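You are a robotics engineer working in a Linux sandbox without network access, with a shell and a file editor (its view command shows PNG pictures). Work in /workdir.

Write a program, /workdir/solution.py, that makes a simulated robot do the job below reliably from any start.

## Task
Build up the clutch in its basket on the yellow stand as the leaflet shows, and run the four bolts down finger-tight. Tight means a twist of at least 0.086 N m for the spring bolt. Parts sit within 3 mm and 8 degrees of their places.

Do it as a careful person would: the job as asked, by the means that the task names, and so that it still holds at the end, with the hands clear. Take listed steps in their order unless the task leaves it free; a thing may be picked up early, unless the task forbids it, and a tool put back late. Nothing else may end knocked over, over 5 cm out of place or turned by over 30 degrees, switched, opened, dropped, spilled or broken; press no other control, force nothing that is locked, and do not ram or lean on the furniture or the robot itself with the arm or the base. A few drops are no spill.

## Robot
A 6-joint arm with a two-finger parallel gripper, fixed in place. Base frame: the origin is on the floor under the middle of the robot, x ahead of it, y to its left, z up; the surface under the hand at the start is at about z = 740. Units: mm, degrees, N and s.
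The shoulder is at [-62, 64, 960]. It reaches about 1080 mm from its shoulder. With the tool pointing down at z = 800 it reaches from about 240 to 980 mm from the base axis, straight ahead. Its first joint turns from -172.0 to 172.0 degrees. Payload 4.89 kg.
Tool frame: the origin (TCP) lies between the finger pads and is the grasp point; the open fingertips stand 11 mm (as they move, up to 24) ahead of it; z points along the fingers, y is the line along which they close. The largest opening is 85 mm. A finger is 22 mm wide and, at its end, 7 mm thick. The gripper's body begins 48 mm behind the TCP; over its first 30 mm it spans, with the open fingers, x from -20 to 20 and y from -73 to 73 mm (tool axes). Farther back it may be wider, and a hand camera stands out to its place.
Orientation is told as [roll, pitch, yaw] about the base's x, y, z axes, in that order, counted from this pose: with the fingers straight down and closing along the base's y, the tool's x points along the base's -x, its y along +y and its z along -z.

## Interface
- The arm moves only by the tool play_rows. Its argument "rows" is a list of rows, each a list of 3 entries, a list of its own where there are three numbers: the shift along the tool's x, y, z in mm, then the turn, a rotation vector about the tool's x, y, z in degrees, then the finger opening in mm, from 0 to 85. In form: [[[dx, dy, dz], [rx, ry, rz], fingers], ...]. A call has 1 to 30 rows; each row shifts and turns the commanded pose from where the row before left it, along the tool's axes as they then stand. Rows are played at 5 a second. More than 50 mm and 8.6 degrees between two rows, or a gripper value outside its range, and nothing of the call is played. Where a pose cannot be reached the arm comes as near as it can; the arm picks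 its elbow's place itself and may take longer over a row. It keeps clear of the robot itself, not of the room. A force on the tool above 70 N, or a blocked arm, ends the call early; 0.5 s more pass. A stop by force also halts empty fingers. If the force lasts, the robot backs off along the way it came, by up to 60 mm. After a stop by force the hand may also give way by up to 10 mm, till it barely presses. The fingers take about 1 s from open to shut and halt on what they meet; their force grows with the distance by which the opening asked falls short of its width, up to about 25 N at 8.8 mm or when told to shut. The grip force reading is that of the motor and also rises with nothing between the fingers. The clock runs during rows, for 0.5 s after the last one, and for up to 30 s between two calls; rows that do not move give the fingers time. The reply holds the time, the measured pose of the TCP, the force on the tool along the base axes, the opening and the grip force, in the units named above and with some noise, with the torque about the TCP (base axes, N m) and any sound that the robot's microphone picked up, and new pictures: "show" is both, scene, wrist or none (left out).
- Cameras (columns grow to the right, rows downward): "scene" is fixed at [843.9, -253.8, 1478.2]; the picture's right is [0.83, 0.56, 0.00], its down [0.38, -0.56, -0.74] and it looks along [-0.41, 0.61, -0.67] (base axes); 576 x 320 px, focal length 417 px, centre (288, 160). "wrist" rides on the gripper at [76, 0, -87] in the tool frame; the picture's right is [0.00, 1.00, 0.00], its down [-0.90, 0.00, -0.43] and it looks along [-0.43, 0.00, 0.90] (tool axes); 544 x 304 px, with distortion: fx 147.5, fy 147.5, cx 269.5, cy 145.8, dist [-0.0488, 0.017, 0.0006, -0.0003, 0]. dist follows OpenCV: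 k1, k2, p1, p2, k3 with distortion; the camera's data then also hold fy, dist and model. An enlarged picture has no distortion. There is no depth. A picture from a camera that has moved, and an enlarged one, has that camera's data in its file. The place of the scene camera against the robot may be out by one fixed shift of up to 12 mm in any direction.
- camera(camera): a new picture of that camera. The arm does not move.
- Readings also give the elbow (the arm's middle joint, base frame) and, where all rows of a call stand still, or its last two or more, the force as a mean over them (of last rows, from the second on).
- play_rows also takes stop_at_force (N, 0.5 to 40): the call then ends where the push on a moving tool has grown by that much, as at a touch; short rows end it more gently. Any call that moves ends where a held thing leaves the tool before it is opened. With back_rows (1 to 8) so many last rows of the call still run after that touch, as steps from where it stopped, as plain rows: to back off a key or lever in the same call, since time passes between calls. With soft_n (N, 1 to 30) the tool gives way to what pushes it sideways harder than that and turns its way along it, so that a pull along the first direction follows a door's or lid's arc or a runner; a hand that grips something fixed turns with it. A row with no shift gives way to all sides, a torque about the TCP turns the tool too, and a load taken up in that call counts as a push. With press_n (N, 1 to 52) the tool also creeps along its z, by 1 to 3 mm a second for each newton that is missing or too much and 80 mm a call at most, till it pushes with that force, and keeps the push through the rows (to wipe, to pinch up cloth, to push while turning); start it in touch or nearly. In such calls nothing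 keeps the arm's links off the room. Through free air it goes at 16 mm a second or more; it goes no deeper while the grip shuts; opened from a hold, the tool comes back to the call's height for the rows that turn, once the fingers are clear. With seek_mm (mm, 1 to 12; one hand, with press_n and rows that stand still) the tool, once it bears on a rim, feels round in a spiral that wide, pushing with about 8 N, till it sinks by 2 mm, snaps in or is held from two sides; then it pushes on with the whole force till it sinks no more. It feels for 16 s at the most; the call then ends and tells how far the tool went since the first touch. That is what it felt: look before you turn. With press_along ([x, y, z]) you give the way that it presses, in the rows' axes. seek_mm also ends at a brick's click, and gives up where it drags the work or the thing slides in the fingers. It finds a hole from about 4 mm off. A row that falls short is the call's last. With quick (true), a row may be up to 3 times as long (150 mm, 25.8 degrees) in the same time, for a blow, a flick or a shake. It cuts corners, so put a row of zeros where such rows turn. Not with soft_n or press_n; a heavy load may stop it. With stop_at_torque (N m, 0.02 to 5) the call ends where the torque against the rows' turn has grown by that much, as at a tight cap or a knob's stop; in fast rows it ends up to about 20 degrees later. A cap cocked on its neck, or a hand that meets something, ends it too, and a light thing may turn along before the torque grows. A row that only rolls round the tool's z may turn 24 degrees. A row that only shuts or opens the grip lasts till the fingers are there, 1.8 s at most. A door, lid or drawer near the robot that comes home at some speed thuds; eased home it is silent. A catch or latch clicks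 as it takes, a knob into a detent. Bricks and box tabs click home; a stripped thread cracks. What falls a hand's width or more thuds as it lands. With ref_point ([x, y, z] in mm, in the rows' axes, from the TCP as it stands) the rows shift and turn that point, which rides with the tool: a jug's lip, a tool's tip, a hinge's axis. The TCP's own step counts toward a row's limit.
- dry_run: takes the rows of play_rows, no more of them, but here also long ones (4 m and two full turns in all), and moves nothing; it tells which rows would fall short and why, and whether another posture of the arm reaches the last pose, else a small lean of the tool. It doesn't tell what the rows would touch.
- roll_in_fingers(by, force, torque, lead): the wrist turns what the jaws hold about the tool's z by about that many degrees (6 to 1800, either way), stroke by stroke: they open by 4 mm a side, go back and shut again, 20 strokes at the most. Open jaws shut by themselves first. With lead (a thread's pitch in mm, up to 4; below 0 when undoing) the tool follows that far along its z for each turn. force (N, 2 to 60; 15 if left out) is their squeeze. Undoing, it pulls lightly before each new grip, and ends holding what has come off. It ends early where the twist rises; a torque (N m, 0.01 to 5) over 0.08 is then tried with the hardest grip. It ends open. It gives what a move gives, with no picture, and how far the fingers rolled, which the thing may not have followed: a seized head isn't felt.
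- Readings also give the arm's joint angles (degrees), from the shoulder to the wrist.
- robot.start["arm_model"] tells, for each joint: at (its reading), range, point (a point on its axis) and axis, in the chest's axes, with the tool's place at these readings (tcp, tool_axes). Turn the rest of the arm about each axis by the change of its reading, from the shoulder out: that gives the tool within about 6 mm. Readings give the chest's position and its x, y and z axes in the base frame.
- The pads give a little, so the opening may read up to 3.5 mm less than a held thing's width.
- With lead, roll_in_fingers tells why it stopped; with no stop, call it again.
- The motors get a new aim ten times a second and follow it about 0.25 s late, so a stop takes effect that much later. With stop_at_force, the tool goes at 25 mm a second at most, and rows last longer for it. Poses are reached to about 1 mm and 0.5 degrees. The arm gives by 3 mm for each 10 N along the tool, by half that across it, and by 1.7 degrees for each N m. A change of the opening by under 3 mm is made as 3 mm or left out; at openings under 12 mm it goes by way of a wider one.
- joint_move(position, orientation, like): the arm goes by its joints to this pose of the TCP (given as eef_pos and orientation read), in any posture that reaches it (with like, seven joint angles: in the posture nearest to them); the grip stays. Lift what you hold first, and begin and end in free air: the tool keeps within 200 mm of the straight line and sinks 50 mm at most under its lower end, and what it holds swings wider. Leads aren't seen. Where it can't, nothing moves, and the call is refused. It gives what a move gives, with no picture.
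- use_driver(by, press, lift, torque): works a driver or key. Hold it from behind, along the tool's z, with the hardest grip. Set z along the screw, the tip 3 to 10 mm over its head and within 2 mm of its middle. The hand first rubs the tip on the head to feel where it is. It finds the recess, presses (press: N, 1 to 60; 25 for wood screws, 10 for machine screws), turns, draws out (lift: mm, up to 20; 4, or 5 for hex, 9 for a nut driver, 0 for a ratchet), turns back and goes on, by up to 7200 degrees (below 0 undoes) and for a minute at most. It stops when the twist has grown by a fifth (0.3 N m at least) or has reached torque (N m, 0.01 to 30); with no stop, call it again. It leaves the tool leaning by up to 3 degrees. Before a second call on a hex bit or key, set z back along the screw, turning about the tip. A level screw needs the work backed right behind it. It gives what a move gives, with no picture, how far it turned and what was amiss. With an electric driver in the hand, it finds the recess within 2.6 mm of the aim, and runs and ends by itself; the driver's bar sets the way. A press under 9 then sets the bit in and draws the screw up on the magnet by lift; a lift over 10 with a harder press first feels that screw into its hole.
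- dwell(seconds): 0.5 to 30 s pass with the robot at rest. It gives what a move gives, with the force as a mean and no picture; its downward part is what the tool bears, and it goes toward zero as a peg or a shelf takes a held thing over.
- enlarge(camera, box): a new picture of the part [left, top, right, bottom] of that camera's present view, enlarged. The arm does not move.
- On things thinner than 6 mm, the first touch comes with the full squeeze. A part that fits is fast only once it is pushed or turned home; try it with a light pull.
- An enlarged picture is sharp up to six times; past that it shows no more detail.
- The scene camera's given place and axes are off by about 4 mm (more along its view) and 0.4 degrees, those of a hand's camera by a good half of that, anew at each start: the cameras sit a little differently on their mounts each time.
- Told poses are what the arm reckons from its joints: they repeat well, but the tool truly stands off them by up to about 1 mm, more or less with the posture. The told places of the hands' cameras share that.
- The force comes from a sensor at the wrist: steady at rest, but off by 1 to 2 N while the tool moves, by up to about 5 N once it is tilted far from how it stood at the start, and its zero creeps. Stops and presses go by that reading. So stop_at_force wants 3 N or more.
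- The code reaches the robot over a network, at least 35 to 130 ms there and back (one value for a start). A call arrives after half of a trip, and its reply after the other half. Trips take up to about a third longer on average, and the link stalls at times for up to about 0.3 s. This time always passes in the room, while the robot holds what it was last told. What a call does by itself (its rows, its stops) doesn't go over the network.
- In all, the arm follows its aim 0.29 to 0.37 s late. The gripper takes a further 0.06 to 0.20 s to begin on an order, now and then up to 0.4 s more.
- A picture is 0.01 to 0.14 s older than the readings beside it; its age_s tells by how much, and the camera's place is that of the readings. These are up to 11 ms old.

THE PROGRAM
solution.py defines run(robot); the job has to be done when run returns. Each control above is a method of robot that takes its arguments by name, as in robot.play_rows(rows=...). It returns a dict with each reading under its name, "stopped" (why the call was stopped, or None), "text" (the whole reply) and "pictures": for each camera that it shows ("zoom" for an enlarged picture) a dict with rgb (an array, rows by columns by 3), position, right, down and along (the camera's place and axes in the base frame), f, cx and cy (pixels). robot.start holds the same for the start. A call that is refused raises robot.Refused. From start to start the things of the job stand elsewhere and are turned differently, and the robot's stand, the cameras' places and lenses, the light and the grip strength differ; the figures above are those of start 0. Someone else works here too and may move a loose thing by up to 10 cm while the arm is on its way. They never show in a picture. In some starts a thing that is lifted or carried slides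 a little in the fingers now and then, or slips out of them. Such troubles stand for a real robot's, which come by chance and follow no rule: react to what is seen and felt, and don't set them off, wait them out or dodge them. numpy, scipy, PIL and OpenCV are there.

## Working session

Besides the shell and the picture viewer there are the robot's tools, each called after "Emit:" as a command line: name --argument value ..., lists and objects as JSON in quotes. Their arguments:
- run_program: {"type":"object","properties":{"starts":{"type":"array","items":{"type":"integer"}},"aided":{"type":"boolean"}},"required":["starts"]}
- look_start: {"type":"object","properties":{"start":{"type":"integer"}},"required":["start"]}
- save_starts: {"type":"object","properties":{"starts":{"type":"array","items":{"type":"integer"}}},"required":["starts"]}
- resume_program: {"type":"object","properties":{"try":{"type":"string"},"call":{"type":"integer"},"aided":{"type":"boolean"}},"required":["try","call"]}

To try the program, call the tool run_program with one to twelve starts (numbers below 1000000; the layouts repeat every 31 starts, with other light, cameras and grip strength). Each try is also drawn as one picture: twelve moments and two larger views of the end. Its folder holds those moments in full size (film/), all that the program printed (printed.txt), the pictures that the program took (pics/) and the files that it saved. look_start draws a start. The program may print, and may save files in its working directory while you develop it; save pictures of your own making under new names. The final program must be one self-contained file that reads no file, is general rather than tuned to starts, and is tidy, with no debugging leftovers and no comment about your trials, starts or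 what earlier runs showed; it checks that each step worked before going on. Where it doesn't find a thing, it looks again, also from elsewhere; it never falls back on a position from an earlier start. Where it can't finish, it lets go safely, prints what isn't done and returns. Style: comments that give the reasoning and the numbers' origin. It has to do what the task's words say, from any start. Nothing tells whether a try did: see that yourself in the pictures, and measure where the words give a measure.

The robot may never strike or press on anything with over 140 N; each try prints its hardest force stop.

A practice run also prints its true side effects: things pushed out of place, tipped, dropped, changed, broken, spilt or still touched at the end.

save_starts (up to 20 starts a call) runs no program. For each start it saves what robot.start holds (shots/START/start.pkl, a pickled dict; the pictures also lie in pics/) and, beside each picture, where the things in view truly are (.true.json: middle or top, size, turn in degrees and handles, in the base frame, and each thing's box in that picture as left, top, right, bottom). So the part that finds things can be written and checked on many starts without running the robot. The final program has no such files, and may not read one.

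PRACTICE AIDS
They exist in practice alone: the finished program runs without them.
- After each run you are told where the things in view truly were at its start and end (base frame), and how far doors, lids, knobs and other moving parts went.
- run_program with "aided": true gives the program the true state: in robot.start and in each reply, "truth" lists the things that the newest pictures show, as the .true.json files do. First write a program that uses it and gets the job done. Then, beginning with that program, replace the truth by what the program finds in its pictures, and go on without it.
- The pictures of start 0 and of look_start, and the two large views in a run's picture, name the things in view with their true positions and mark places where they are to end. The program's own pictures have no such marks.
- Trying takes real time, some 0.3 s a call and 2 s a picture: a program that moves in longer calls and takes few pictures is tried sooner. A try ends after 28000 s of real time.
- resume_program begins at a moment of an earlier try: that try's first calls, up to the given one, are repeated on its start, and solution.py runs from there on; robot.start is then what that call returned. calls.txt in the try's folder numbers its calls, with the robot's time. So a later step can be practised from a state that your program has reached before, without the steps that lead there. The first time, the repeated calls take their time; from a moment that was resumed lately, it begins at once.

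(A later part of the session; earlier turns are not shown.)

Emit:
run_program --starts '[4,5,6,7,8,9,10,11,12,13,14,15]' --aided true

```text
start 4: the program ran to its end; ended at 2084 s after 693 calls; force stops 0; side effects: none; picture: runs/017_start4/film.png
truly, at the start (base frame, mm): clutch basket middle [588.0, 292.0, 766.0], turned -51.0 degrees; thrust washer middle [316.0, 419.0, 758.0], turned -43.0 degrees; clutch hub middle [286.0, 269.0, 772.0], turned -178.0 degrees; friction plate middle [210.0, 415.0, 758.0], turned -43.0 degrees; steel plate middle [723.0, -65.0, 758.0], turned -45.0 degrees; friction plate middle [312.0, 525.0, 758.0], turned -43.0 degrees; steel plate middle [829.0, 41.0, 758.0], turned -45.0 degrees; friction plate middle [422.0, 424.0, 758.0], turned -43.0 degrees; pressure plate middle [723.0, 147.0, 760.0], turned -45.0 degrees; lifter pin middle [605.0, -42.0, 760.0], turned 109.0 degrees; clutch spring middle [937.0, 53.0, 752.0], turned -149.0 degrees; clutch spring middle [471.0, 214.0, 752.0], turned 9.0 degrees; clutch spring middle [620.0, 149.0, 761.0], turned -142.0 degrees; clutch spring middle [619.0, -108.0, 748.0], turned -40.0 degrees; spring bolt middle [633.0, -21.0, 759.0], turned -107.0 degrees; spring bolt middle [700.0, 62.0, 759.0], turned 12.0 degrees
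truly, at the end (base frame, mm): clutch basket middle [588.0, 292.0, 766.0], turned -51.0 degrees; friction plate middle [588.0, 293.0, 783.0], turned -50.0 degrees; friction plate middle [588.0, 292.0, 778.0], turned -50.0 degrees; pressure plate middle [589.0, 293.0, 796.0], turned 38.0 degrees; lifter pin middle [589.0, 293.0, 806.0], turned 162.0 degrees; clutch spring middle [614.0, 290.0, 805.0], turned -157.0 degrees; clutch spring middle [562.0, 295.0, 805.0], turned -6.0 degrees; clutch spring middle [591.0, 318.0, 805.0], turned -50.0 degrees; clutch spring middle [585.0, 267.0, 805.0], turned -51.0 degrees; spring bolt middle [614.0, 289.0, 816.0], turned 175.0 degrees; spring bolt middle [562.0, 296.0, 816.0], turned 172.0 degrees; spring bolt middle [591.0, 318.0, 816.0], turned 60.0 degrees; spring bolt middle [585.0, 267.0, 816.0], turned -119.0 degrees; leaflet middle [740.0, 477.0, 873.0], turned -41.0 degrees; parts board middle [316.0, 419.0, 750.0], turned -43.0 degrees; parts board middle [723.0, 41.0, 752.0], turned -45.0 degrees
0.4 758.3] lean 34
[627 1800]  locate bolt [721. 100.] -> [710.3 101.6 750.4] y39.7 t61.5 mid [721.5 101.3 756.5] 0.84 TRUE [614.0, 289.0, 816.0] y176.0 t0 z[803.0, 829.0]
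[627 1800]  grip yaw -2 lean -50 w13.0 seat True merit 1.6 H [ 4.2  0.  42.7] askew 12
[635 1817]  picked w11.9
[637 1823]   in hand moved [0.88 1.08 0.04] [0.4 0.  0.9] share 0.65 at [583.8 268.  851.6] TRUE [563.0, 296.0, 816.0] y172.0 t0 z[803.0, 829.0]
[637 1823]   aim off [ 0.28  0.09 -0.  ] share 0.92
[639 1829]    feel True went 14.7 of 18.6 [-2.6 -1.2  0.5]
[639 1829]  inserted [ 18.6 -19.3  68.9] y-137.2 t0.2 left -0.1
[642 1833]  confirmed bolt [584.3 268.5 807.7] y36.0 t0.0 0.73 TRUE [562.0, 295.0, 816.0] y172.0 t0 z[803.0, 829.0]
[642 1833] == STEP 22 run a bolt down cpu 109
[646 1905] ROLL None | [584.5, 266.6, 850.1] [-2.1, -0.2, 0.4] [0.04, -0.31, -0.01] 18.7 | mean force: [-2.03, 0.0, 0.51] / fingers rolled: 1060.0 / strokes: 7
[647 1967] ROLL None | [584.2, 266.9, 848.6] [-2.6, 0.0, 0.3] [-0.02, -0.37, -0.01] 18.7 | mean force: [-2.42, 0.27, 0.51] / fingers rolled: 900.0 / strokes: 6
[648 2001] ROLL the twist at the wrist rose to the torque asked for | [584.3, 266.7, 848.5] [-2.6, 0.4, 0.8] [-0.06, -0.37, -0.01] 18.7 | mean force: [-2.18, 0.32, 0.5] / fingers rolled: 199.0 / strokes: 4 / stopped: the twist at the wrist rose to the torque asked for
[649 2004] == STEP 23 fit the lifter pin cpu 109
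[655 2014]  locate lifter pin [918.  67.] -> [906.1  69.4 760.6] y28.8 t162.4 mid [909.3  70.3 750.2] 0.07 TRUE [605.0, -42.0, 760.0] y109.0 t0 z[749.0, 771.0]
[655 2014] TROUBLE no lifter pin is where one was seen | last refit ('lifter pin', '[902.1  65.7 758.8] y0.0 t135.0', '[903.   65.7 757.1] y16.6 t131.0', np.float64(0.07))
Trying again: no lifter pin is where one was seen.
[669 2034] survey lift(604,-45 0.80) leaflet
[675 2047]  locate lifter pin [604. -45.] -> [605.  -40.9 749.2] y8.4 t1.3 mid [605.  -41.1 760.2] 0.85 TRUE [605.0, -42.0, 760.0] y109.0 t0 z[749.0, 771.0]
[675 2047]  grip yaw -15 lean -0 w16.0 seat True merit 1.4 H [ 0.   0.  40.2] askew 0
[682 2062]  picked w15.5
[684 2067]   in hand moved [-0.03  0.97  0.31] [ 1.  -0.2  2. ] share 0.87 at [588.  295.7 842.5] TRUE [589.0, 294.0, 842.0] y161.0 t4 z[831.0, 854.0]
[684 2067]   aim off [-0.61  0.8  -0.  ] share 0.97
[686 2071]  inserted [-0.8  0.7 63.7] y177.6 t0.1 left 0.7
[692 2082]  confirmed lifter pin [588.2 294.3 796.1] y-42.2 t0.2 0.99 TRUE [589.0, 293.0, 806.0] y162.0 t0 z[795.0, 817.0]
[693 2084] END

start 5: the program ran to its end; ended at 1835 s after 611 calls; force stops 0; side effects: none; picture: runs/017_start5/film.png
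truly, at the start (base frame, mm): clutch basket middle [414.0, 402.0, 766.0], turned -10.0 degrees; thrust washer middle [150.0, 336.0, 758.0], turned -3.0 degrees; clutch hub middle [280.0, 214.0, 772.0], turned -93.0 degrees; friction plate middle [71.0, 265.0, 758.0], turned -3.0 degrees; steel plate middle [784.0, 276.0, 758.0], turned 3.0 degrees; friction plate middle [79.0, 415.0, 758.0], turned -3.0 degrees; steel plate middle [777.0, 426.0, 758.0], turned 3.0 degrees; friction plate middle [229.0, 407.0, 758.0], turned -3.0 degrees; pressure plate middle [627.0, 419.0, 760.0], turned 3.0 degrees; lifter pin middle [712.0, 232.0, 760.0], turned -6.0 degrees; clutch spring middle [724.0, 176.0, 748.0], turned 9.0 degrees; clutch spring middle [421.0, 219.0, 752.0], turned -113.0 degrees; clutch spring middle [380.0, 232.0, 752.0], turned 40.0 degrees; clutch spring middle [657.0, 205.0, 761.0], turned 96.0 degrees; spring bolt middle [682.0, 272.0, 764.0], turned 3.0 degrees; spring bolt middle [632.0, 317.0, 764.0], turned 3.0 degrees
truly, at the end (base frame, mm): clutch basket middle [414.0, 402.0, 766.0], turned -10.0 degrees; friction plate middle [414.0, 402.0, 783.0], turned 80.0 degrees; pressure plate middle [414.0, 402.0, 796.0], turned -10.0 degrees; lifter pin middle [414.0, 403.0, 806.0], turned -30.0 degrees; clutch spring middle [399.0, 423.0, 805.0], turned 22.0 degrees; clutch spring middle [434.0, 417.0, 805.0], turned -102.0 degrees; clutch spring middle [428.0, 381.0, 805.0], turned -30.0 degrees; clutch spring middle [393.0, 387.0, 805.0], turned 135.0 degrees; spring bolt middle [435.0, 417.0, 816.0], turned 65.0 degrees; spring bolt middle [399.0, 423.0, 816.0], turned 105.0 degrees; spring bolt middle [392.0, 387.0, 816.0], turned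 -139.0 degrees; spring bolt middle [428.0, 381.0, 816.0], turned -68.0 degrees; leaflet middle [434.0, 672.0, 873.0], turned -6.0 degrees; parts board middle [150.0, 336.0, 750.0], turned -3.0 degrees; parts board middle [706.0, 348.0, 752.0], turned 3.0 degrees
as seen.
[537 1525] survey bolt(842,178 0.12) lift(714,228 0.89) leaflet
[543 1541]  locate bolt [842. 179.] -> [856.8 183.9 742.8] y34.0 t67.3 mid [846.2 178.8 747.7] 0.60 TRUE [435.0, 417.0, 816.0] y65.0 t0 z[803.0, 829.0]
[543 1541]  grip yaw 26 lean -0 w13.0 seat False merit 1.0 H [-28.2   0.   30.3] askew 67
[551 1558]  picked w14.1
[554 1569]    feel True went 2.4 of 9.0 [-0.4  0.2 -0.3]
[556 1573]  set down [614.8 404.3 757.4] lean -2
[562 1583]  locate bolt [615. 404.] -> [621.  394.7 750.5] y4.4 t59.9 mid [615.4 404.2 756.9] 0.90 TRUE [435.0, 417.0, 816.0] y65.0 t0 z[803.0, 829.0]
[562 1583]  grip yaw -239 lean -50 w13.0 seat True merit 2.0 H [ 3.6  0.  41.8] askew 10
[569 1600]  picked w14.1
[572 1609]   in hand moved [ 0.18 -0.96 -0.14] [ -4.1   1.1 -26.3] share 0.75 at [427.9 378.4 853. ] TRUE [435.0, 417.0, 816.0] y65.0 t0 z[803.0, 829.0]
[572 1609]   aim off [ 0.51 -0.14  0.  ] share 0.85
[576 1616]    feel True went 15.0 of 18.5 [-0.4  0.4  0.1]
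[576 1616]  inserted [ 18.8 -17.8  68.5] y44.8 t0.2 left -0.5
[579 1620]  confirmed bolt [428.8 379.3 809.2] y79.9 t0.7 0.68 TRUE [436.0, 416.0, 816.0] y65.0 t0 z[803.0, 829.0]
[579 1620] == STEP 22 run a bolt down cpu 95
[583 1691] ROLL None | [428.3, 380.3, 849.3] [-0.3, 0.2, -1.0] [0.0, -0.07, 0.01] 18.9 | mean force: [-0.41, 0.23, -1.06] / fingers rolled: 1030.0 / strokes: 7
[584 1753] ROLL None | [427.9, 380.4, 846.4] [-0.2, 0.5, -1.0] [-0.06, -0.05, 0.01] 18.9 | mean force: [-0.28, 0.42, -1.0] / fingers rolled: 900.0 / strokes: 6
[585 1788] ROLL the twist at the wrist rose to the torque asked for | [428.0, 380.5, 846.0] [-0.4, 0.0, -1.1] [0.01, -0.07, 0.0] 18.9 | mean force: [-0.48, 0.13, -0.83] / fingers rolled: 226.0 / strokes: 4 / stopped: the twist at the wrist rose to the torque asked for
[586 1790] == STEP 23 fit the lifter pin cpu 96
[592 1800]  locate lifter pin [715. 229.] -> [711.8 231.  749.8] y-4.5 t0.9 mid [711.7 231.1 760.8] 0.87 TRUE [712.0, 232.0, 760.0] y-6.0 t0 z[749.0, 771.0]
[592 1800]  grip yaw 15 lean -0 w16.0 seat True merit 1.4 H [-0.2 -0.  40.2] askew 1
[600 1815]  picked w16.0
[602 1820]   in hand moved [ 0.01 -0.65  0.22] [-0.9 -0.1 -0.2] share 0.88 at [413.3 401.3 841.8] TRUE [414.0, 402.0, 841.0] y-32.0 t1 z[830.0, 852.0]
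[602 1820]   aim off [-0.02 -0.22 -0.  ] share 0.97
[604 1824]  inserted [-0.5  0.8 63.4] y90.0 t0.2 left 0.4
[610 1833]  confirmed lifter pin [414.2 402.  795.3] y-10.0 t0.4 0.95 TRUE [414.0, 403.0, 806.0] y-30.0 t0 z[795.0, 817.0]
[611 1835] END

start 6: the program ran to its end; ended at 2147 s after 747 calls; force stops 0; side effects: none; picture: runs/017_start6/film.png
truly, at the start (base frame, mm): clutch basket middle [407.0, 365.0, 766.0], turned 1.0 degrees; thrust washer middle [158.0, 340.0, 758.0], turned 0.0 degrees; clutch hub middle [242.0, 226.0, 772.0], turned 136.0 degrees; friction plate middle [83.0, 265.0, 758.0], turned 0.0 degrees; steel plate middle [757.0, 265.0, 758.0], turned 0.0 degrees; friction plate middle [83.0, 415.0, 758.0], turned 0.0 degrees; steel plate middle [757.0, 415.0, 758.0], turned 0.0 degrees; friction plate middle [233.0, 415.0, 758.0], turned 0.0 degrees; pressure plate middle [607.0, 415.0, 760.0], turned 0.0 degrees; lifter pin middle [595.0, 301.0, 760.0], turned -4.0 degrees; clutch spring middle [628.0, 316.0, 761.0], turned -110.0 degrees; clutch spring middle [472.0, 252.0, 752.0], turned -166.0 degrees; clutch spring middle [448.0, 478.0, 752.0], turned -3.0 degrees; clutch spring middle [644.0, 170.0, 748.0], turned -17.0 degrees; spring bolt middle [663.0, 282.0, 759.0], turned 122.0 degrees; spring bolt middle [779.0, 186.0, 750.0], turned 164.0 degrees
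truly, at the end (base frame, mm): clutch basket middle [407.0, 365.0, 766.0], turned 1.0 degrees; friction plate middle [407.0, 364.0, 778.0], turned 1.0 degrees; friction plate middle [407.0, 364.0, 783.0], turned -89.0 degrees; pressure plate middle [407.0, 364.0, 796.0], turned 0.0 degrees; lifter pin middle [407.0, 364.0, 806.0], turned -58.0 degrees; clutch spring middle [424.0, 346.0, 804.0], turned 175.0 degrees; clutch spring middle [388.0, 346.0, 804.0], turned -132.0 degrees; clutch spring middle [425.0, 383.0, 804.0], turned 6.0 degrees; clutch spring middle [388.0, 382.0, 805.0], turned 149.0 degrees; spring bolt middle [425.0, 346.0, 815.0], turned -16.0 degrees; spring bolt middle [388.0, 383.0, 816.0], turned -112.0 degrees; spring bolt middle [425.0, 383.0, 815.0], turned 8.0 degrees; spring bolt middle [388.0, 346.0, 815.0], turned 3.0 degrees; leaflet middle [447.0, 648.0, 873.0], turned 10.0 degrees; parts board middle [158.0, 340.0, 750.0], turned 0.0 degrees; parts board middle [682.0, 340.0, 752.0], turned 0.0 degrees
re one was seen.
[673 1855] survey bolt(409,208 0.47) lift(595,302 0.87) leaflet
[679 1869]  locate bolt [410. 208.] -> [404.4 190.8 754.4] y3.4 t109.7 mid [410.1 201.4 750. ] 0.69 TRUE [425.0, 346.0, 816.0] y-16.0 t0 z[802.0, 829.0]
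[679 1869]  grip yaw 62 lean -10 w13.0 seat False merit 0.6 H [29.5  0.  17.8] askew 100
[686 1884]  picked w12.0
[689 1893]    feel True went 0.2 of 9.0 [-0.7 -0.5  0.9]
[691 1897]  set down [594.9 383.2 759.2] lean 35
[697 1906]  locate bolt [595. 383.] -> [589.  374.2 750. ] y21.7 t60.1 mid [593.8 384.2 756.4] 0.88 TRUE [425.0, 346.0, 816.0] y-16.0 t0 z[802.0, 829.0]
[697 1906]  grip yaw 64 lean -60 w13.0 seat True merit 1.8 H [-3.   0.  42.1] askew 0
[704 1922]  picked w12.0
[706 1927]   in hand moved [ 1.19  1.06 -0.12] [-0.1  0.9  3.5] share 0.69 at [426.5 384.3 852.3] TRUE [425.0, 346.0, 816.0] y-16.0 t0 z[802.0, 829.0]
[706 1927]   aim off [-0.41 -0.05 -0.  ] share 0.71
[710 1934]    feel True went 15.0 of 19.1 [ 0.1 -1.2 -0.3]
[710 1934]  inserted [18.9 18.2 69.1] y133.8 t0.1 left 0.1
[713 1937]  confirmed bolt [426.6 384.7 808.3] y179.8 t0.3 0.61 TRUE [389.0, 383.0, 816.0] y-112.0 t0 z[803.0, 829.0]
[713 1937] == STEP 22 run a bolt down cpu 116
[717 2005] ROLL None | [425.4, 383.2, 848.9] [0.8, 0.0, 0.2] [0.01, 0.12, 0.01] 18.9 | mean force: [0.73, 0.01, 0.11] / fingers rolled: 1070.0 / strokes: 7
[718 2065] ROLL None | [425.2, 383.1, 847.2] [0.7, -0.5, -0.2] [0.06, 0.09, 0.0] 18.9 | mean force: [1.06, -0.43, -0.36] / fingers rolled: 900.0 / strokes: 6
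[719 2097] ROLL the twist at the wrist rose to the torque asked for | [425.2, 382.7, 846.9] [1.0, -0.4, -0.6] [0.07, 0.12, 0.02] 18.9 | mean force: [0.95, -0.42, -0.61] / fingers rolled: 204.0 / strokes: 4 / stopped: the twist at the wrist rose to the torque asked for
[720 2100] == STEP 23 fit the lifter pin cpu 116
[726 2108]  locate lifter pin [596. 303.] -> [596.4 301.8 749.7] y-7.1 t1.5 mid [596.1 301.9 760.7] 0.83 TRUE [595.0, 301.0, 760.0] y-4.0 t0 z[749.0, 771.0]
[726 2108]  grip yaw 45 lean -0 w16.0 seat True merit 1.4 H [-0.1  0.  40.2] askew 0
[734 2124]  picked w15.9
[736 2128]   in hand moved [-0.14  0.9   0.24] [ 1.5 -0.3 -1.9] share 0.85 at [408.2 366.1 841.5] TRUE [407.0, 365.0, 841.0] y-49.0 t2 z[830.0, 853.0]
[736 2128]   aim off [-0.94 -0.49 -0.  ] share 0.95
[740 2135]  inserted [-0.  -0.6 63.8] y89.2 t0.1 left 0.8
[746 2144]  confirmed lifter pin [407.4 365.3 796.4] y98.6 t0.7 0.97 TRUE [407.0, 364.0, 806.0] y-58.0 t0 z[795.0, 817.0]
[747 2147] END

start 7: the program ran to its end; ended at 462 s after 232 calls; force stops 0; side effects: none; picture: runs/017_start7/film.png
truly, at the start (base frame, mm): clutch basket middle [363.0, 444.0, 766.0], turned -96.0 degrees; thrust washer middle [106.0, 426.0, 758.0], turned -4.0 degrees; clutch hub middle [177.0, 297.0, 772.0], turned -155.0 degrees; friction plate middle [27.0, 355.0, 758.0], turned -4.0 degrees; steel plate middle [707.0, 365.0, 758.0], turned 0.0 degrees; friction plate middle [36.0, 505.0, 758.0], turned -4.0 degrees; steel plate middle [707.0, 515.0, 758.0], turned 0.0 degrees; friction plate middle [186.0, 496.0, 758.0], turned -4.0 degrees; pressure plate middle [587.0, 500.0, 760.0], turned 86.0 degrees; lifter pin middle [781.0, 385.0, 760.0], turned -166.0 degrees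; clutch spring middle [794.0, 724.0, 752.0], turned -112.0 degrees; clutch spring middle [463.0, 481.0, 748.0], turned 100.0 degrees; clutch spring middle [522.0, 280.0, 752.0], turned 154.0 degrees; clutch spring middle [616.0, 331.0, 761.0], turned 81.0 degrees; spring bolt middle [604.0, 378.0, 759.0], turned -148.0 degrees; spring bolt middle [808.0, 364.0, 750.0], turned -2.0 degrees
truly, at the end (base frame, mm): clutch basket middle [363.0, 444.0, 766.0], turned -96.0 degrees; clutch hub middle [363.0, 444.0, 791.0], turned 174.0 degrees; friction plate middle [27.0, 355.0, 758.0], turned -4.0 degrees; steel plate middle [707.0, 365.0, 758.0], turned 0.0 degrees; friction plate middle [37.0, 508.0, 758.0], turned -4.0 degrees; steel plate middle [707.0, 515.0, 758.0], turned 0.0 degrees; friction plate middle [362.0, 445.0, 793.0], turned -18.0 degrees; pressure plate middle [587.0, 500.0, 760.0], turned 86.0 degrees; lifter pin middle [781.0, 385.0, 760.0], turned -166.0 degrees; clutch spring middle [794.0, 724.0, 752.0], turned -112.0 degrees; clutch spring middle [463.0, 481.0, 748.0], turned 100.0 degrees; clutch spring middle [522.0, 280.0, 752.0], turned 154.0 degrees; clutch spring middle [616.0, 331.0, 761.0], turned 81.0 degrees; spring bolt middle [604.0, 378.0, 759.0], turned -148.0 degrees; spring bolt middle [808.0, 364.0, 750.0], turned -2.0 degrees; spring bolt middle [371.0, 355.0, 751.0], turned 66.0 degrees
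07.0, 758.0] y-4.0 t0 z[757.0, 760.0]
[173 344]  grip yaw 86 lean -0 w18.0 seat True merit 2.0 H [  0.  -50.3  22.2] askew 0
[180 358]  picked w17.1
[182 364]   in hand moved [ 0.36 -0.71 -0.08] [ 0.6 -0.2 -0.6] share 0.85 at [363.5 444.9 821.9] TRUE [363.0, 445.0, 793.0] y-18.0 t0 z[792.0, 795.0]
[182 364]   aim off [-0.27 -0.37  0.  ] share 0.73
[186 370]    feel True went 8.9 of 13.2 [-0.7  0.1  1.5]
[189 375]   in hand moved [ 0.01 -0.11  0.11] [-0.  -0.   0.1] share 0.86 at [362.5 444.  820.5] TRUE [363.0, 445.0, 793.0] y-18.0 t0 z[792.0, 795.0]
[189 375]   aim off [-0.38 -0.49  0.  ] share 0.75
[191 379]    feel True went 7.2 of 11.6 [0.2 0.3 0.4]
[192 381] TROUBLE the friction plate does not go on | last refit ('friction plate', '[361.8 439.1 819.2] y38.6 t0.4', '[362.  439.  819.2] y39.1 t0.5', np.float64(0.33))
Trying again: the friction plate does not go on.
[197 394]    feel True went 4.7 of 9.0 [-0.3 -0.1  1.3]
[199 397]  set down [ 35.8 506.3 759. ] lean -0
[205 406]  locate friction plate [ 36. 506.] -> [ 36.4 507.  756.5] y40.7 t0.2 mid [ 36.4 507.  758. ] 0.85 TRUE [37.0, 507.0, 758.0] y-4.0 t0 z[757.0, 760.0]
[205 406]  grip yaw 86 lean -0 w18.0 seat True merit 2.0 H [ -0.  -50.3  22.2] askew 0
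[211 419]  picked w17.1
[213 425]   in hand moved [ 0.93 -0.35 -0.21] [0.9 0.  0.5] share 0.87 at [362.7 442.6 819.5] TRUE [363.0, 445.0, 793.0] y-18.0 t0 z[792.0, 795.0]
[213 425]   aim off [-0.13 -0.32  0.  ] share 0.76
[217 431]    feel True went 7.4 of 11.3 [ 0.3 -0.2  0.8]
[220 436]   in hand moved [ 0.12  0.02 -0.18] [0.3 0.  0.1] share 0.86 at [362.6 443.9 820.1] TRUE [363.0, 445.0, 793.0] y-18.0 t0 z[792.0, 795.0]
[220 436]   aim off [-0.3  -0.55  0.  ] share 0.73
[223 441]    feel True went 8.3 of 12.1 [-0.4 -0.3  1.2]
[224 443] TROUBLE the friction plate does not go on | last refit ('friction plate', '[362.1 439.  818.4] y38.5 t0.3', '[362.5 439.3 818.4] y38.6 t0.2', np.float64(0.25))
Stopped, as the friction plate does not go on. Not done: fit a friction plate, fit a steel plate, fit a friction plate, fit a steel plate, fit a friction plate, fit the pressure plate, find the small parts, fit a spring, fit a spring, fit a spring, fit a spring, set a bolt in its post, run a bolt down, set a bolt in its post, run a bolt down, set a bolt in its post, run a bolt down, set a bolt in its post, run a bolt down, fit the lifter pin.
[229 456]    feel True went 3.8 of 9.0 [-0.7  0.   0.6]
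[231 460]  set down [ 36.5 507.3 758.9] lean -0
[232 462] END

start 8: the program ran to its end; ended at 1791 s after 577 calls; force stops 0; side effects: none; picture: runs/017_start8/film.png
truly, at the start (base frame, mm): clutch basket middle [46.0, 633.0, 766.0], turned 46.0 degrees; thrust washer middle [-123.0, 417.0, 758.0], turned 37.0 degrees; clutch hub middle [21.0, 409.0, 772.0], turned -43.0 degrees; friction plate middle [-138.0, 312.0, 758.0], turned 37.0 degrees; steel plate middle [356.0, 789.0, 758.0], turned 35.0 degrees; friction plate middle [-228.0, 432.0, 758.0], turned 37.0 degrees; steel plate middle [269.0, 911.0, 758.0], turned 35.0 degrees; friction plate middle [-108.0, 522.0, 758.0], turned 37.0 degrees; pressure plate middle [171.0, 832.0, 760.0], turned 38.0 degrees; lifter pin middle [254.0, 693.0, 756.0], turned -56.0 degrees; clutch spring middle [429.0, 850.0, 748.0], turned -56.0 degrees; clutch spring middle [150.0, 564.0, 752.0], turned 80.0 degrees; clutch spring middle [133.0, 522.0, 752.0], turned 107.0 degrees; clutch spring middle [328.0, 696.0, 761.0], turned 68.0 degrees; spring bolt middle [259.0, 752.0, 759.0], turned 180.0 degrees; spring bolt middle [321.0, 636.0, 750.0], turned 170.0 degrees
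truly, at the end (base frame, mm): clutch basket middle [46.0, 633.0, 766.0], turned 46.0 degrees; friction plate middle [46.0, 633.0, 783.0], turned -43.0 degrees; pressure plate middle [46.0, 632.0, 796.0], turned 46.0 degrees; lifter pin middle [47.0, 632.0, 806.0], turned -98.0 degrees; clutch spring middle [71.0, 633.0, 805.0], turned -54.0 degrees; clutch spring middle [19.0, 632.0, 805.0], turned 3.0 degrees; clutch spring middle [46.0, 607.0, 805.0], turned 142.0 degrees; clutch spring middle [45.0, 659.0, 805.0], turned 89.0 degrees; spring bolt middle [45.0, 659.0, 816.0], turned -13.0 degrees; spring bolt middle [46.0, 607.0, 816.0], turned 97.0 degrees; spring bolt middle [20.0, 632.0, 816.0], turned -16.0 degrees; spring bolt middle [72.0, 633.0, 816.0], turned 169.0 degrees; leaflet middle [-162.0, 819.0, 873.0], turned 48.0 degrees; parts board middle [251.0, 807.0, 752.0], turned 35.0 degrees; parts board middle [-123.0, 417.0, 750.0], turned 37.0 degrees
t rose to the torque asked for
[504 1490] == STEP 21 set a bolt in its post cpu 83
[510 1500]  locate bolt [393. 676.] -> [387.1 688.4 741.8] y26.4 t64.8 mid [393.6 678.8 747.2] 0.73 TRUE [45.0, 659.0, 816.0] y-13.0 t0 z[803.0, 829.0]
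[510 1500]  grip yaw -56 lean -63 w13.0 seat True merit 1.8 H [-2.3  0.  42.1] askew 2
[518 1519]  picked w12.1
[520 1525]   in hand moved [ 0.73 -0.48  0.12] [ 0.5 -0.6  3.8] share 0.73 at [ 70.3 632.1 850.8] TRUE [46.0, 607.0, 816.0] y97.0 t0 z[803.0, 829.0]
[520 1525]   aim off [-0.46  0.29 -0.  ] share 0.85
[524 1532]    feel True went 14.2 of 17.7 [0.1 0.4 0. ]
[524 1532]  inserted [ 18.8 -18.3  68.5] y44.5 t0.2 left -0.5
[527 1535]  confirmed bolt [ 71.7 632.5 807.9] y137.3 t0.2 0.68 TRUE [47.0, 607.0, 816.0] y97.0 t0 z[803.0, 829.0]
[527 1535] == STEP 22 run a bolt down cpu 85
[532 1607] ROLL None | [71.4, 633.0, 848.0] [-0.7, -0.1, 0.3] [0.0, -0.1, 0.02] 18.7 | mean force: [-0.77, -0.25, 0.2] / fingers rolled: 1040.0 / strokes: 7
[533 1669] ROLL None | [70.7, 633.4, 846.3] [-0.3, 0.4, 0.2] [-0.06, -0.04, 0.02] 18.7 | mean force: [-0.42, 0.32, -0.04] / fingers rolled: 900.0 / strokes: 6
[534 1702] ROLL the twist at the wrist rose to the torque asked for | [70.7, 633.0, 846.7] [-0.5, -0.1, -0.3] [0.01, -0.05, 0.03] 19.1 | mean force: [-0.4, 0.13, -0.18] / fingers rolled: 201.0 / strokes: 4 / stopped: the twist at the wrist rose to the torque asked for
[535 1705] == STEP 23 fit the lifter pin cpu 85
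[541 1714]  locate lifter pin [257. 690.] -> [243.8 696.3 752.2] y6.5 t69.2 mid [253.1 691.8 756.1] 0.84 TRUE [254.0, 693.0, 756.0] y-56.0 t69 z[743.0, 769.0]
[541 1714]  grip yaw -206 lean 10 w16.0 seat False merit 0.9 H [-8.2  0.  30.7] askew 59
[548 1731]  picked w15.6
[551 1742]    feel True went 2.5 of 9.0 [-1.4  2.2 -0.5]
[553 1746]  set down [ -1.8 397.9 759.7] lean -59
[559 1756]  locate lifter pin [ -2. 398.] -> [ -2.3 396.7 749.7] y-9.1 t0.9 mid [ -2.4 396.5 760.7] 0.94 TRUE [-1.0, 398.0, 760.0] y-70.0 t0 z[749.0, 771.0]
[559 1756]  grip yaw 75 lean -0 w16.0 seat True merit 1.4 H [-0.3  0.  40.2] askew 1
[565 1769]  picked w15.6
[567 1773]   in hand moved [ 0.36 -0.96  0.36] [1.1 0.1 3.4] share 0.89 at [ 45.5 630.7 841.5] TRUE [46.0, 632.0, 841.0] y-99.0 t2 z[830.0, 853.0]
[567 1773]   aim off [ 0.31 -0.07 -0.  ] share 0.95
[570 1779]  inserted [ 0.7 -1.4 62.5] y89.2 t0.2 left -0.5
[576 1788]  confirmed lifter pin [ 45.6 631.4 795. ] y44.8 t0.4 0.90 TRUE [47.0, 632.0, 806.0] y-98.0 t0 z[795.0, 817.0]
[577 1791] END

start 9: the program ran to its end; ended at 1933 s after 628 calls; force stops 0; side effects: none; picture: runs/017_start9/film.png
truly, at the start (base frame, mm): clutch basket middle [425.0, 386.0, 766.0], turned 0.0 degrees; thrust washer middle [163.0, 320.0, 758.0], turned 2.0 degrees; clutch hub middle [268.0, 206.0, 772.0], turned 120.0 degrees; friction plate middle [90.0, 243.0, 758.0], turned 2.0 degrees; steel plate middle [767.0, 240.0, 758.0], turned 1.0 degrees; friction plate middle [86.0, 392.0, 758.0], turned 2.0 degrees; steel plate middle [765.0, 390.0, 758.0], turned 1.0 degrees; friction plate middle [236.0, 397.0, 758.0], turned 2.0 degrees; pressure plate middle [615.0, 388.0, 760.0], turned 1.0 degrees; lifter pin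 middle [627.0, 215.0, 756.0], turned 35.0 degrees; clutch spring middle [856.0, 255.0, 748.0], turned -76.0 degrees; clutch spring middle [472.0, 276.0, 752.0], turned 166.0 degrees; clutch spring middle [392.0, 224.0, 752.0], turned 157.0 degrees; clutch spring middle [859.0, 445.0, 748.0], turned -87.0 degrees; spring bolt middle [642.0, 296.0, 759.0], turned -43.0 degrees; spring bolt middle [804.0, 490.0, 748.0], turned 126.0 degrees
truly, at the end (base frame, mm): clutch basket middle [425.0, 386.0, 766.0], turned 0.0 degrees; friction plate middle [425.0, 386.0, 783.0], turned 0.0 degrees; pressure plate middle [426.0, 386.0, 796.0], turned 0.0 degrees; lifter pin middle [425.0, 385.0, 806.0], turned -146.0 degrees; clutch spring middle [406.0, 404.0, 805.0], turned -77.0 degrees; clutch spring middle [443.0, 368.0, 805.0], turned 141.0 degrees; clutch spring middle [443.0, 405.0, 805.0], turned -93.0 degrees; clutch spring middle [407.0, 368.0, 805.0], turned 43.0 degrees; spring bolt middle [407.0, 405.0, 816.0], turned 178.0 degrees; spring bolt middle [406.0, 368.0, 816.0], turned -37.0 degrees; spring bolt middle [444.0, 404.0, 816.0], turned 31.0 degrees; spring bolt middle [443.0, 368.0, 816.0], turned 138.0 degrees; leaflet middle [434.0, 627.0, 873.0], turned -7.0 degrees; parts board middle [691.0, 314.0, 752.0], turned 1.0 degrees; parts board middle [163.0, 320.0, 750.0], turned 2.0 degrees
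.17] [-0.1  0.2 -2.9] share 0.86 at [442.9 406.  851.4] TRUE [407.0, 405.0, 816.0] y178.0 t0 z[803.0, 829.0]
[553 1609]   aim off [-0.52 -0.04 -0.  ] share 0.85
[556 1615]    feel True went 15.0 of 18.1 [ 0.6  0.1 -0.4]
[556 1615]  inserted [18.  18.8 68.1] y135.2 t0.2 left -0.9
[559 1619]  confirmed bolt [444.2 406.  806.8] y-179.8 t0.1 0.74 TRUE [407.0, 405.0, 816.0] y178.0 t0 z[803.0, 829.0]
[559 1619] == STEP 22 run a bolt down cpu 85
[563 1688] ROLL None | [442.6, 405.1, 850.3] [0.1, 0.1, -0.3] [0.01, 0.03, -0.03] 18.8 | mean force: [0.13, 0.28, -0.24] / fingers rolled: 1060.0 / strokes: 7
[564 1758] ROLL None | [442.2, 404.2, 849.9] [0.6, 0.3, -1.0] [-0.04, 0.09, -0.05] 18.8 | mean force: [0.7, 0.37, -0.96] / fingers rolled: 900.0 / strokes: 6
[565 1796] ROLL the twist at the wrist rose to the torque asked for | [442.8, 404.3, 849.1] [0.0, 0.5, 0.0] [-0.06, 0.01, -0.03] 18.8 | mean force: [-0.09, 0.38, -0.08] / fingers rolled: 182.0 / strokes: 4 / stopped: the twist at the wrist rose to the torque asked for
[566 1799] == STEP 23 fit the lifter pin cpu 85
[572 1808]  locate lifter pin [629. 212.] -> [623.4 225.2 751.6] y-8.7 t69.5 mid [627.2 215.6 755.5] 0.81 TRUE [627.0, 215.0, 756.0] y35.0 t69 z[742.0, 770.0]
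[572 1808]  grip yaw -248 lean 10 w16.0 seat False merit 0.9 H [-8.2  0.  30.6] askew 59
[580 1828]  picked w15.6
[583 1838]    feel True went 2.7 of 9.0 [ 0.6  0.8 -0.5]
[585 1841]  set down [603.  388.2 755.6] lean 11
[591 1852]  locate lifter pin [603. 388.] -> [598.  397.6 751.6] y5.1 t69.6 mid [603.2 388.7 755.4] 0.86 TRUE [603.0, 388.0, 756.0] y44.0 t69 z[742.0, 770.0]
[591 1852]  grip yaw -60 lean -30 w16.0 seat False merit 2.1 H [10.5  0.  33.5] askew 40
[599 1870]  picked w15.9
[603 1884]    feel True went 2.6 of 9.0 [ 0.8  2.7 -0.8]
[605 1888]  set down [602.6 389.2 759.5] lean 40
[611 1899]  locate lifter pin [603. 389.] -> [603.4 389.7 748.9] y-5.1 t0.5 mid [603.4 389.8 759.9] 0.96 TRUE [603.0, 389.0, 760.0] y-120.0 t0 z[749.0, 771.0]
[611 1899]  grip yaw 30 lean -0 w16.0 seat True merit 1.4 H [ 0.   0.  40.2] askew 0
[617 1912]  picked w15.9
[619 1916]   in hand moved [0.31 0.5  0.32] [ 1.4 -0.1  0.6] share 0.86 at [425.3 387.6 840.2] TRUE [425.0, 386.0, 841.0] y-151.0 t3 z[829.0, 853.0]
[619 1916]   aim off [ 0.32 -0.45 -0.  ] share 0.95
[621 1920]  inserted [ 1.1 -0.5 63.3] y89.9 t0.3 left 0.3
[627 1930]  confirmed lifter pin [425.4 386.2 794.4] y88.7 t0.2 0.99 TRUE [425.0, 385.0, 806.0] y-146.0 t0 z[795.0, 817.0]
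[628 1932] END

start 10: the program ran to its end; ended at 317 s after 144 calls; force stops 0; side effects: none; picture: runs/017_start10/film.png
truly, at the start (base frame, mm): clutch basket middle [356.0, 536.0, 766.0], turned -5.0 degrees; thrust washer middle [78.0, 480.0, 758.0], turned 0.0 degrees; clutch hub middle [242.0, 345.0, 771.0], turned -157.0 degrees; friction plate middle [3.0, 404.0, 758.0], turned 0.0 degrees; steel plate middle [707.0, 415.0, 758.0], turned 0.0 degrees; friction plate middle [3.0, 554.0, 758.0], turned 0.0 degrees; steel plate middle [707.0, 565.0, 758.0], turned 0.0 degrees; friction plate middle [153.0, 555.0, 758.0], turned 0.0 degrees; pressure plate middle [557.0, 565.0, 760.0], turned 0.0 degrees; lifter pin middle [774.0, 491.0, 760.0], turned 161.0 degrees; clutch spring middle [570.0, 318.0, 748.0], turned 80.0 degrees; clutch spring middle [467.0, 468.0, 752.0], turned 84.0 degrees; clutch spring middle [473.0, 336.0, 752.0], turned -114.0 degrees; clutch spring middle [802.0, 436.0, 748.0], turned -91.0 degrees; spring bolt middle [605.0, 415.0, 764.0], turned 0.0 degrees; spring bolt middle [609.0, 480.0, 759.0], turned -170.0 degrees
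truly, at the end (base frame, mm): clutch basket middle [356.0, 536.0, 766.0], turned -5.0 degrees; thrust washer middle [356.0, 534.0, 767.0], turned -35.0 degrees; clutch hub middle [242.0, 345.0, 771.0], turned -157.0 degrees; friction plate middle [3.0, 404.0, 758.0], turned 0.0 degrees; steel plate middle [707.0, 415.0, 758.0], turned 0.0 degrees; friction plate middle [3.0, 554.0, 758.0], turned 0.0 degrees; steel plate middle [707.0, 565.0, 758.0], turned 0.0 degrees; friction plate middle [153.0, 555.0, 758.0], turned 0.0 degrees; pressure plate middle [557.0, 565.0, 760.0], turned 0.0 degrees; lifter pin middle [774.0, 491.0, 760.0], turned 161.0 degrees; clutch spring middle [570.0, 318.0, 748.0], turned 80.0 degrees; clutch spring middle [467.0, 468.0, 752.0], turned 84.0 degrees; clutch spring middle [473.0, 336.0, 752.0], turned -114.0 degrees; clutch spring middle [802.0, 436.0, 748.0], turned -91.0 degrees; spring bolt middle [605.0, 415.0, 764.0], turned 0.0 degrees; spring bolt middle [609.0, 480.0, 759.0], turned -170.0 degrees
t64(0.37))
Trying again: no hub is where one was seen.
[94 194] survey hub(41,262 0.33) fric(153,554 0.76) fric(5,554 0.58) fric(4,403 0.56) stee(707,564 1.03) stee(707,414 0.82) pres(557,566 1.14) spri(468,468 0.90) spri(797,439 0.81) spri(572,331 0.79) spri(472,336 0.77) bolt(603,411 0.89) bolt(603,479 0.84) bolt(617,372 0.70) bolt(391,376 0.37) lift(779,488 0.74) leaflet
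[100 218]  locate hub [ 42. 262.] -> [ 95.2 244.4 738. ] y45.1 t5.5 mid [ 94.9 246.6 761.4] 0.08 TRUE [242.0, 345.0, 771.0] y-157.0 t8 z[738.0, 804.0]
[100 218] TROUBLE no hub is where one was seen | last refit ('hub', '[ 95.1 244.4 738.3] y45.4 t5.5', '[ 95.2 244.4 738. ] y45.1 t5.5', np.float64(0.08))
Trying again: no hub is where one was seen.
[114 239] survey hub(196,250 0.50) fric(2,405 0.83) fric(2,557 0.78) fric(152,557 0.60) stee(706,415 1.04) stee(706,565 0.80) pres(556,564 1.00) spri(568,315 0.95) spri(801,434 0.94) spri(468,466 0.93) spri(466,336 0.75) bolt(608,416 0.85) bolt(604,479 0.69) bolt(619,372 0.61) bolt(389,369 0.55) lift(775,496 0.81) leaflet
[120 262]  locate hub [197. 251.] -> [207.5 170.4 743.5] y82.7 t1.9 mid [206.8 170.7 767. ] 0.12 TRUE [242.0, 345.0, 771.0] y-157.0 t8 z[738.0, 804.0]
[120 262] TROUBLE no hub is where one was seen | last refit ('hub', '[207.6 170.5 743.6] y82.0 t1.7', '[207.5 170.4 743.5] y82.7 t1.9', np.float64(0.12))
Trying again: no hub is where one was seen.
[134 284] survey hub(-126,259 0.34) fric(151,555 0.85) fric(3,403 0.73) fric(3,555 0.72) stee(708,565 1.06) stee(706,415 0.93) pres(556,563 1.11) spri(793,437 0.92) spri(472,337 0.86) spri(567,327 0.81) spri(467,467 0.70) bolt(610,411 0.79) bolt(603,478 0.67) bolt(618,372 0.59) bolt(394,375 0.49) lift(778,490 0.80) leaflet
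[141 310]  locate hub [-126.  260.] -> [-50.5 241.8 743.3] y29.9 t4.2 mid [-52.  242.6 766.8] 0.11 TRUE [242.0, 345.0, 771.0] y-157.0 t8 z[738.0, 804.0]
[141 310] TROUBLE no hub is where one was seen | last refit ('hub', '[-50.5 241.8 743. ] y29.7 t3.3', '[-50.5 241.8 743.3] y29.9 t4.2', np.float64(0.11))
Stopped, as no hub is where one was seen. Not done: fit the hub, fit a friction plate, fit a steel plate, fit a friction plate, fit a steel plate, fit a friction plate, fit the pressure plate, find the small parts, fit a spring, fit a spring, fit a spring, fit a spring, set a bolt in its post, run a bolt down, set a bolt in its post, run a bolt down, set a bolt in its post, run a bolt down, set a bolt in its post, run a bolt down, fit the lifter pin.
[144 317] END

start 11: the program ran to its end; ended at 1856 s after 670 calls; force stops 0; side effects: none; picture: runs/017_start11/film.png
truly, at the start (base frame, mm): clutch basket middle [415.0, 464.0, 766.0], turned 6.0 degrees; thrust washer middle [150.0, 437.0, 758.0], turned 2.0 degrees; clutch hub middle [233.0, 311.0, 772.0], turned 25.0 degrees; friction plate middle [78.0, 359.0, 758.0], turned 2.0 degrees; steel plate middle [760.0, 375.0, 758.0], turned 1.0 degrees; friction plate middle [72.0, 509.0, 758.0], turned 2.0 degrees; steel plate middle [758.0, 525.0, 758.0], turned 1.0 degrees; friction plate middle [222.0, 515.0, 758.0], turned 2.0 degrees; pressure plate middle [622.0, 516.0, 760.0], turned 89.0 degrees; lifter pin middle [839.0, 420.0, 751.0], turned 26.0 degrees; clutch spring middle [734.0, 277.0, 748.0], turned -154.0 degrees; clutch spring middle [442.0, 612.0, 752.0], turned -13.0 degrees; clutch spring middle [512.0, 514.0, 748.0], turned -176.0 degrees; clutch spring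 middle [611.0, 283.0, 752.0], turned -60.0 degrees; spring bolt middle [633.0, 365.0, 759.0], turned -29.0 degrees; spring bolt middle [686.0, 366.0, 759.0], turned -63.0 degrees
truly, at the end (base frame, mm): clutch basket middle [415.0, 464.0, 766.0], turned 6.0 degrees; friction plate middle [415.0, 464.0, 783.0], turned -83.0 degrees; pressure plate middle [415.0, 464.0, 796.0], turned 98.0 degrees; lifter pin middle [839.0, 420.0, 751.0], turned 26.0 degrees; clutch spring middle [430.0, 485.0, 805.0], turned -1.0 degrees; clutch spring middle [436.0, 449.0, 805.0], turned -77.0 degrees; clutch spring middle [394.0, 480.0, 805.0], turned 169.0 degrees; clutch spring middle [400.0, 444.0, 805.0], turned -26.0 degrees; spring bolt middle [399.0, 444.0, 816.0], turned -115.0 degrees; spring bolt middle [431.0, 485.0, 816.0], turned 175.0 degrees; spring bolt middle [394.0, 480.0, 816.0], turned -55.0 degrees; duster middle [-107.0, 609.0, 759.0], its own corners [[-165.0, 534.0, 769.0], [-112.0, 587.0, 741.0], [-49.0, 567.0, 741.0], [-180.0, 681.0, 741.0]], 28% lying open
.1] [0.04, -0.18, 0.01] 18.7 | mean force: [-1.15, -0.41, -0.08] / fingers rolled: 229.0 / strokes: 4 / stopped: the twist at the wrist rose to the torque asked for
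[576 1682] == STEP 21 set a bolt in its post cpu 95
[582 1692]  locate bolt [731. 260.] -> [727.2 237.1 753.9] y18.5 t108.5 mid [730.4 248.8 749.9] 0.73 TRUE [431.0, 485.0, 816.0] y175.0 t0 z[803.0, 829.0]
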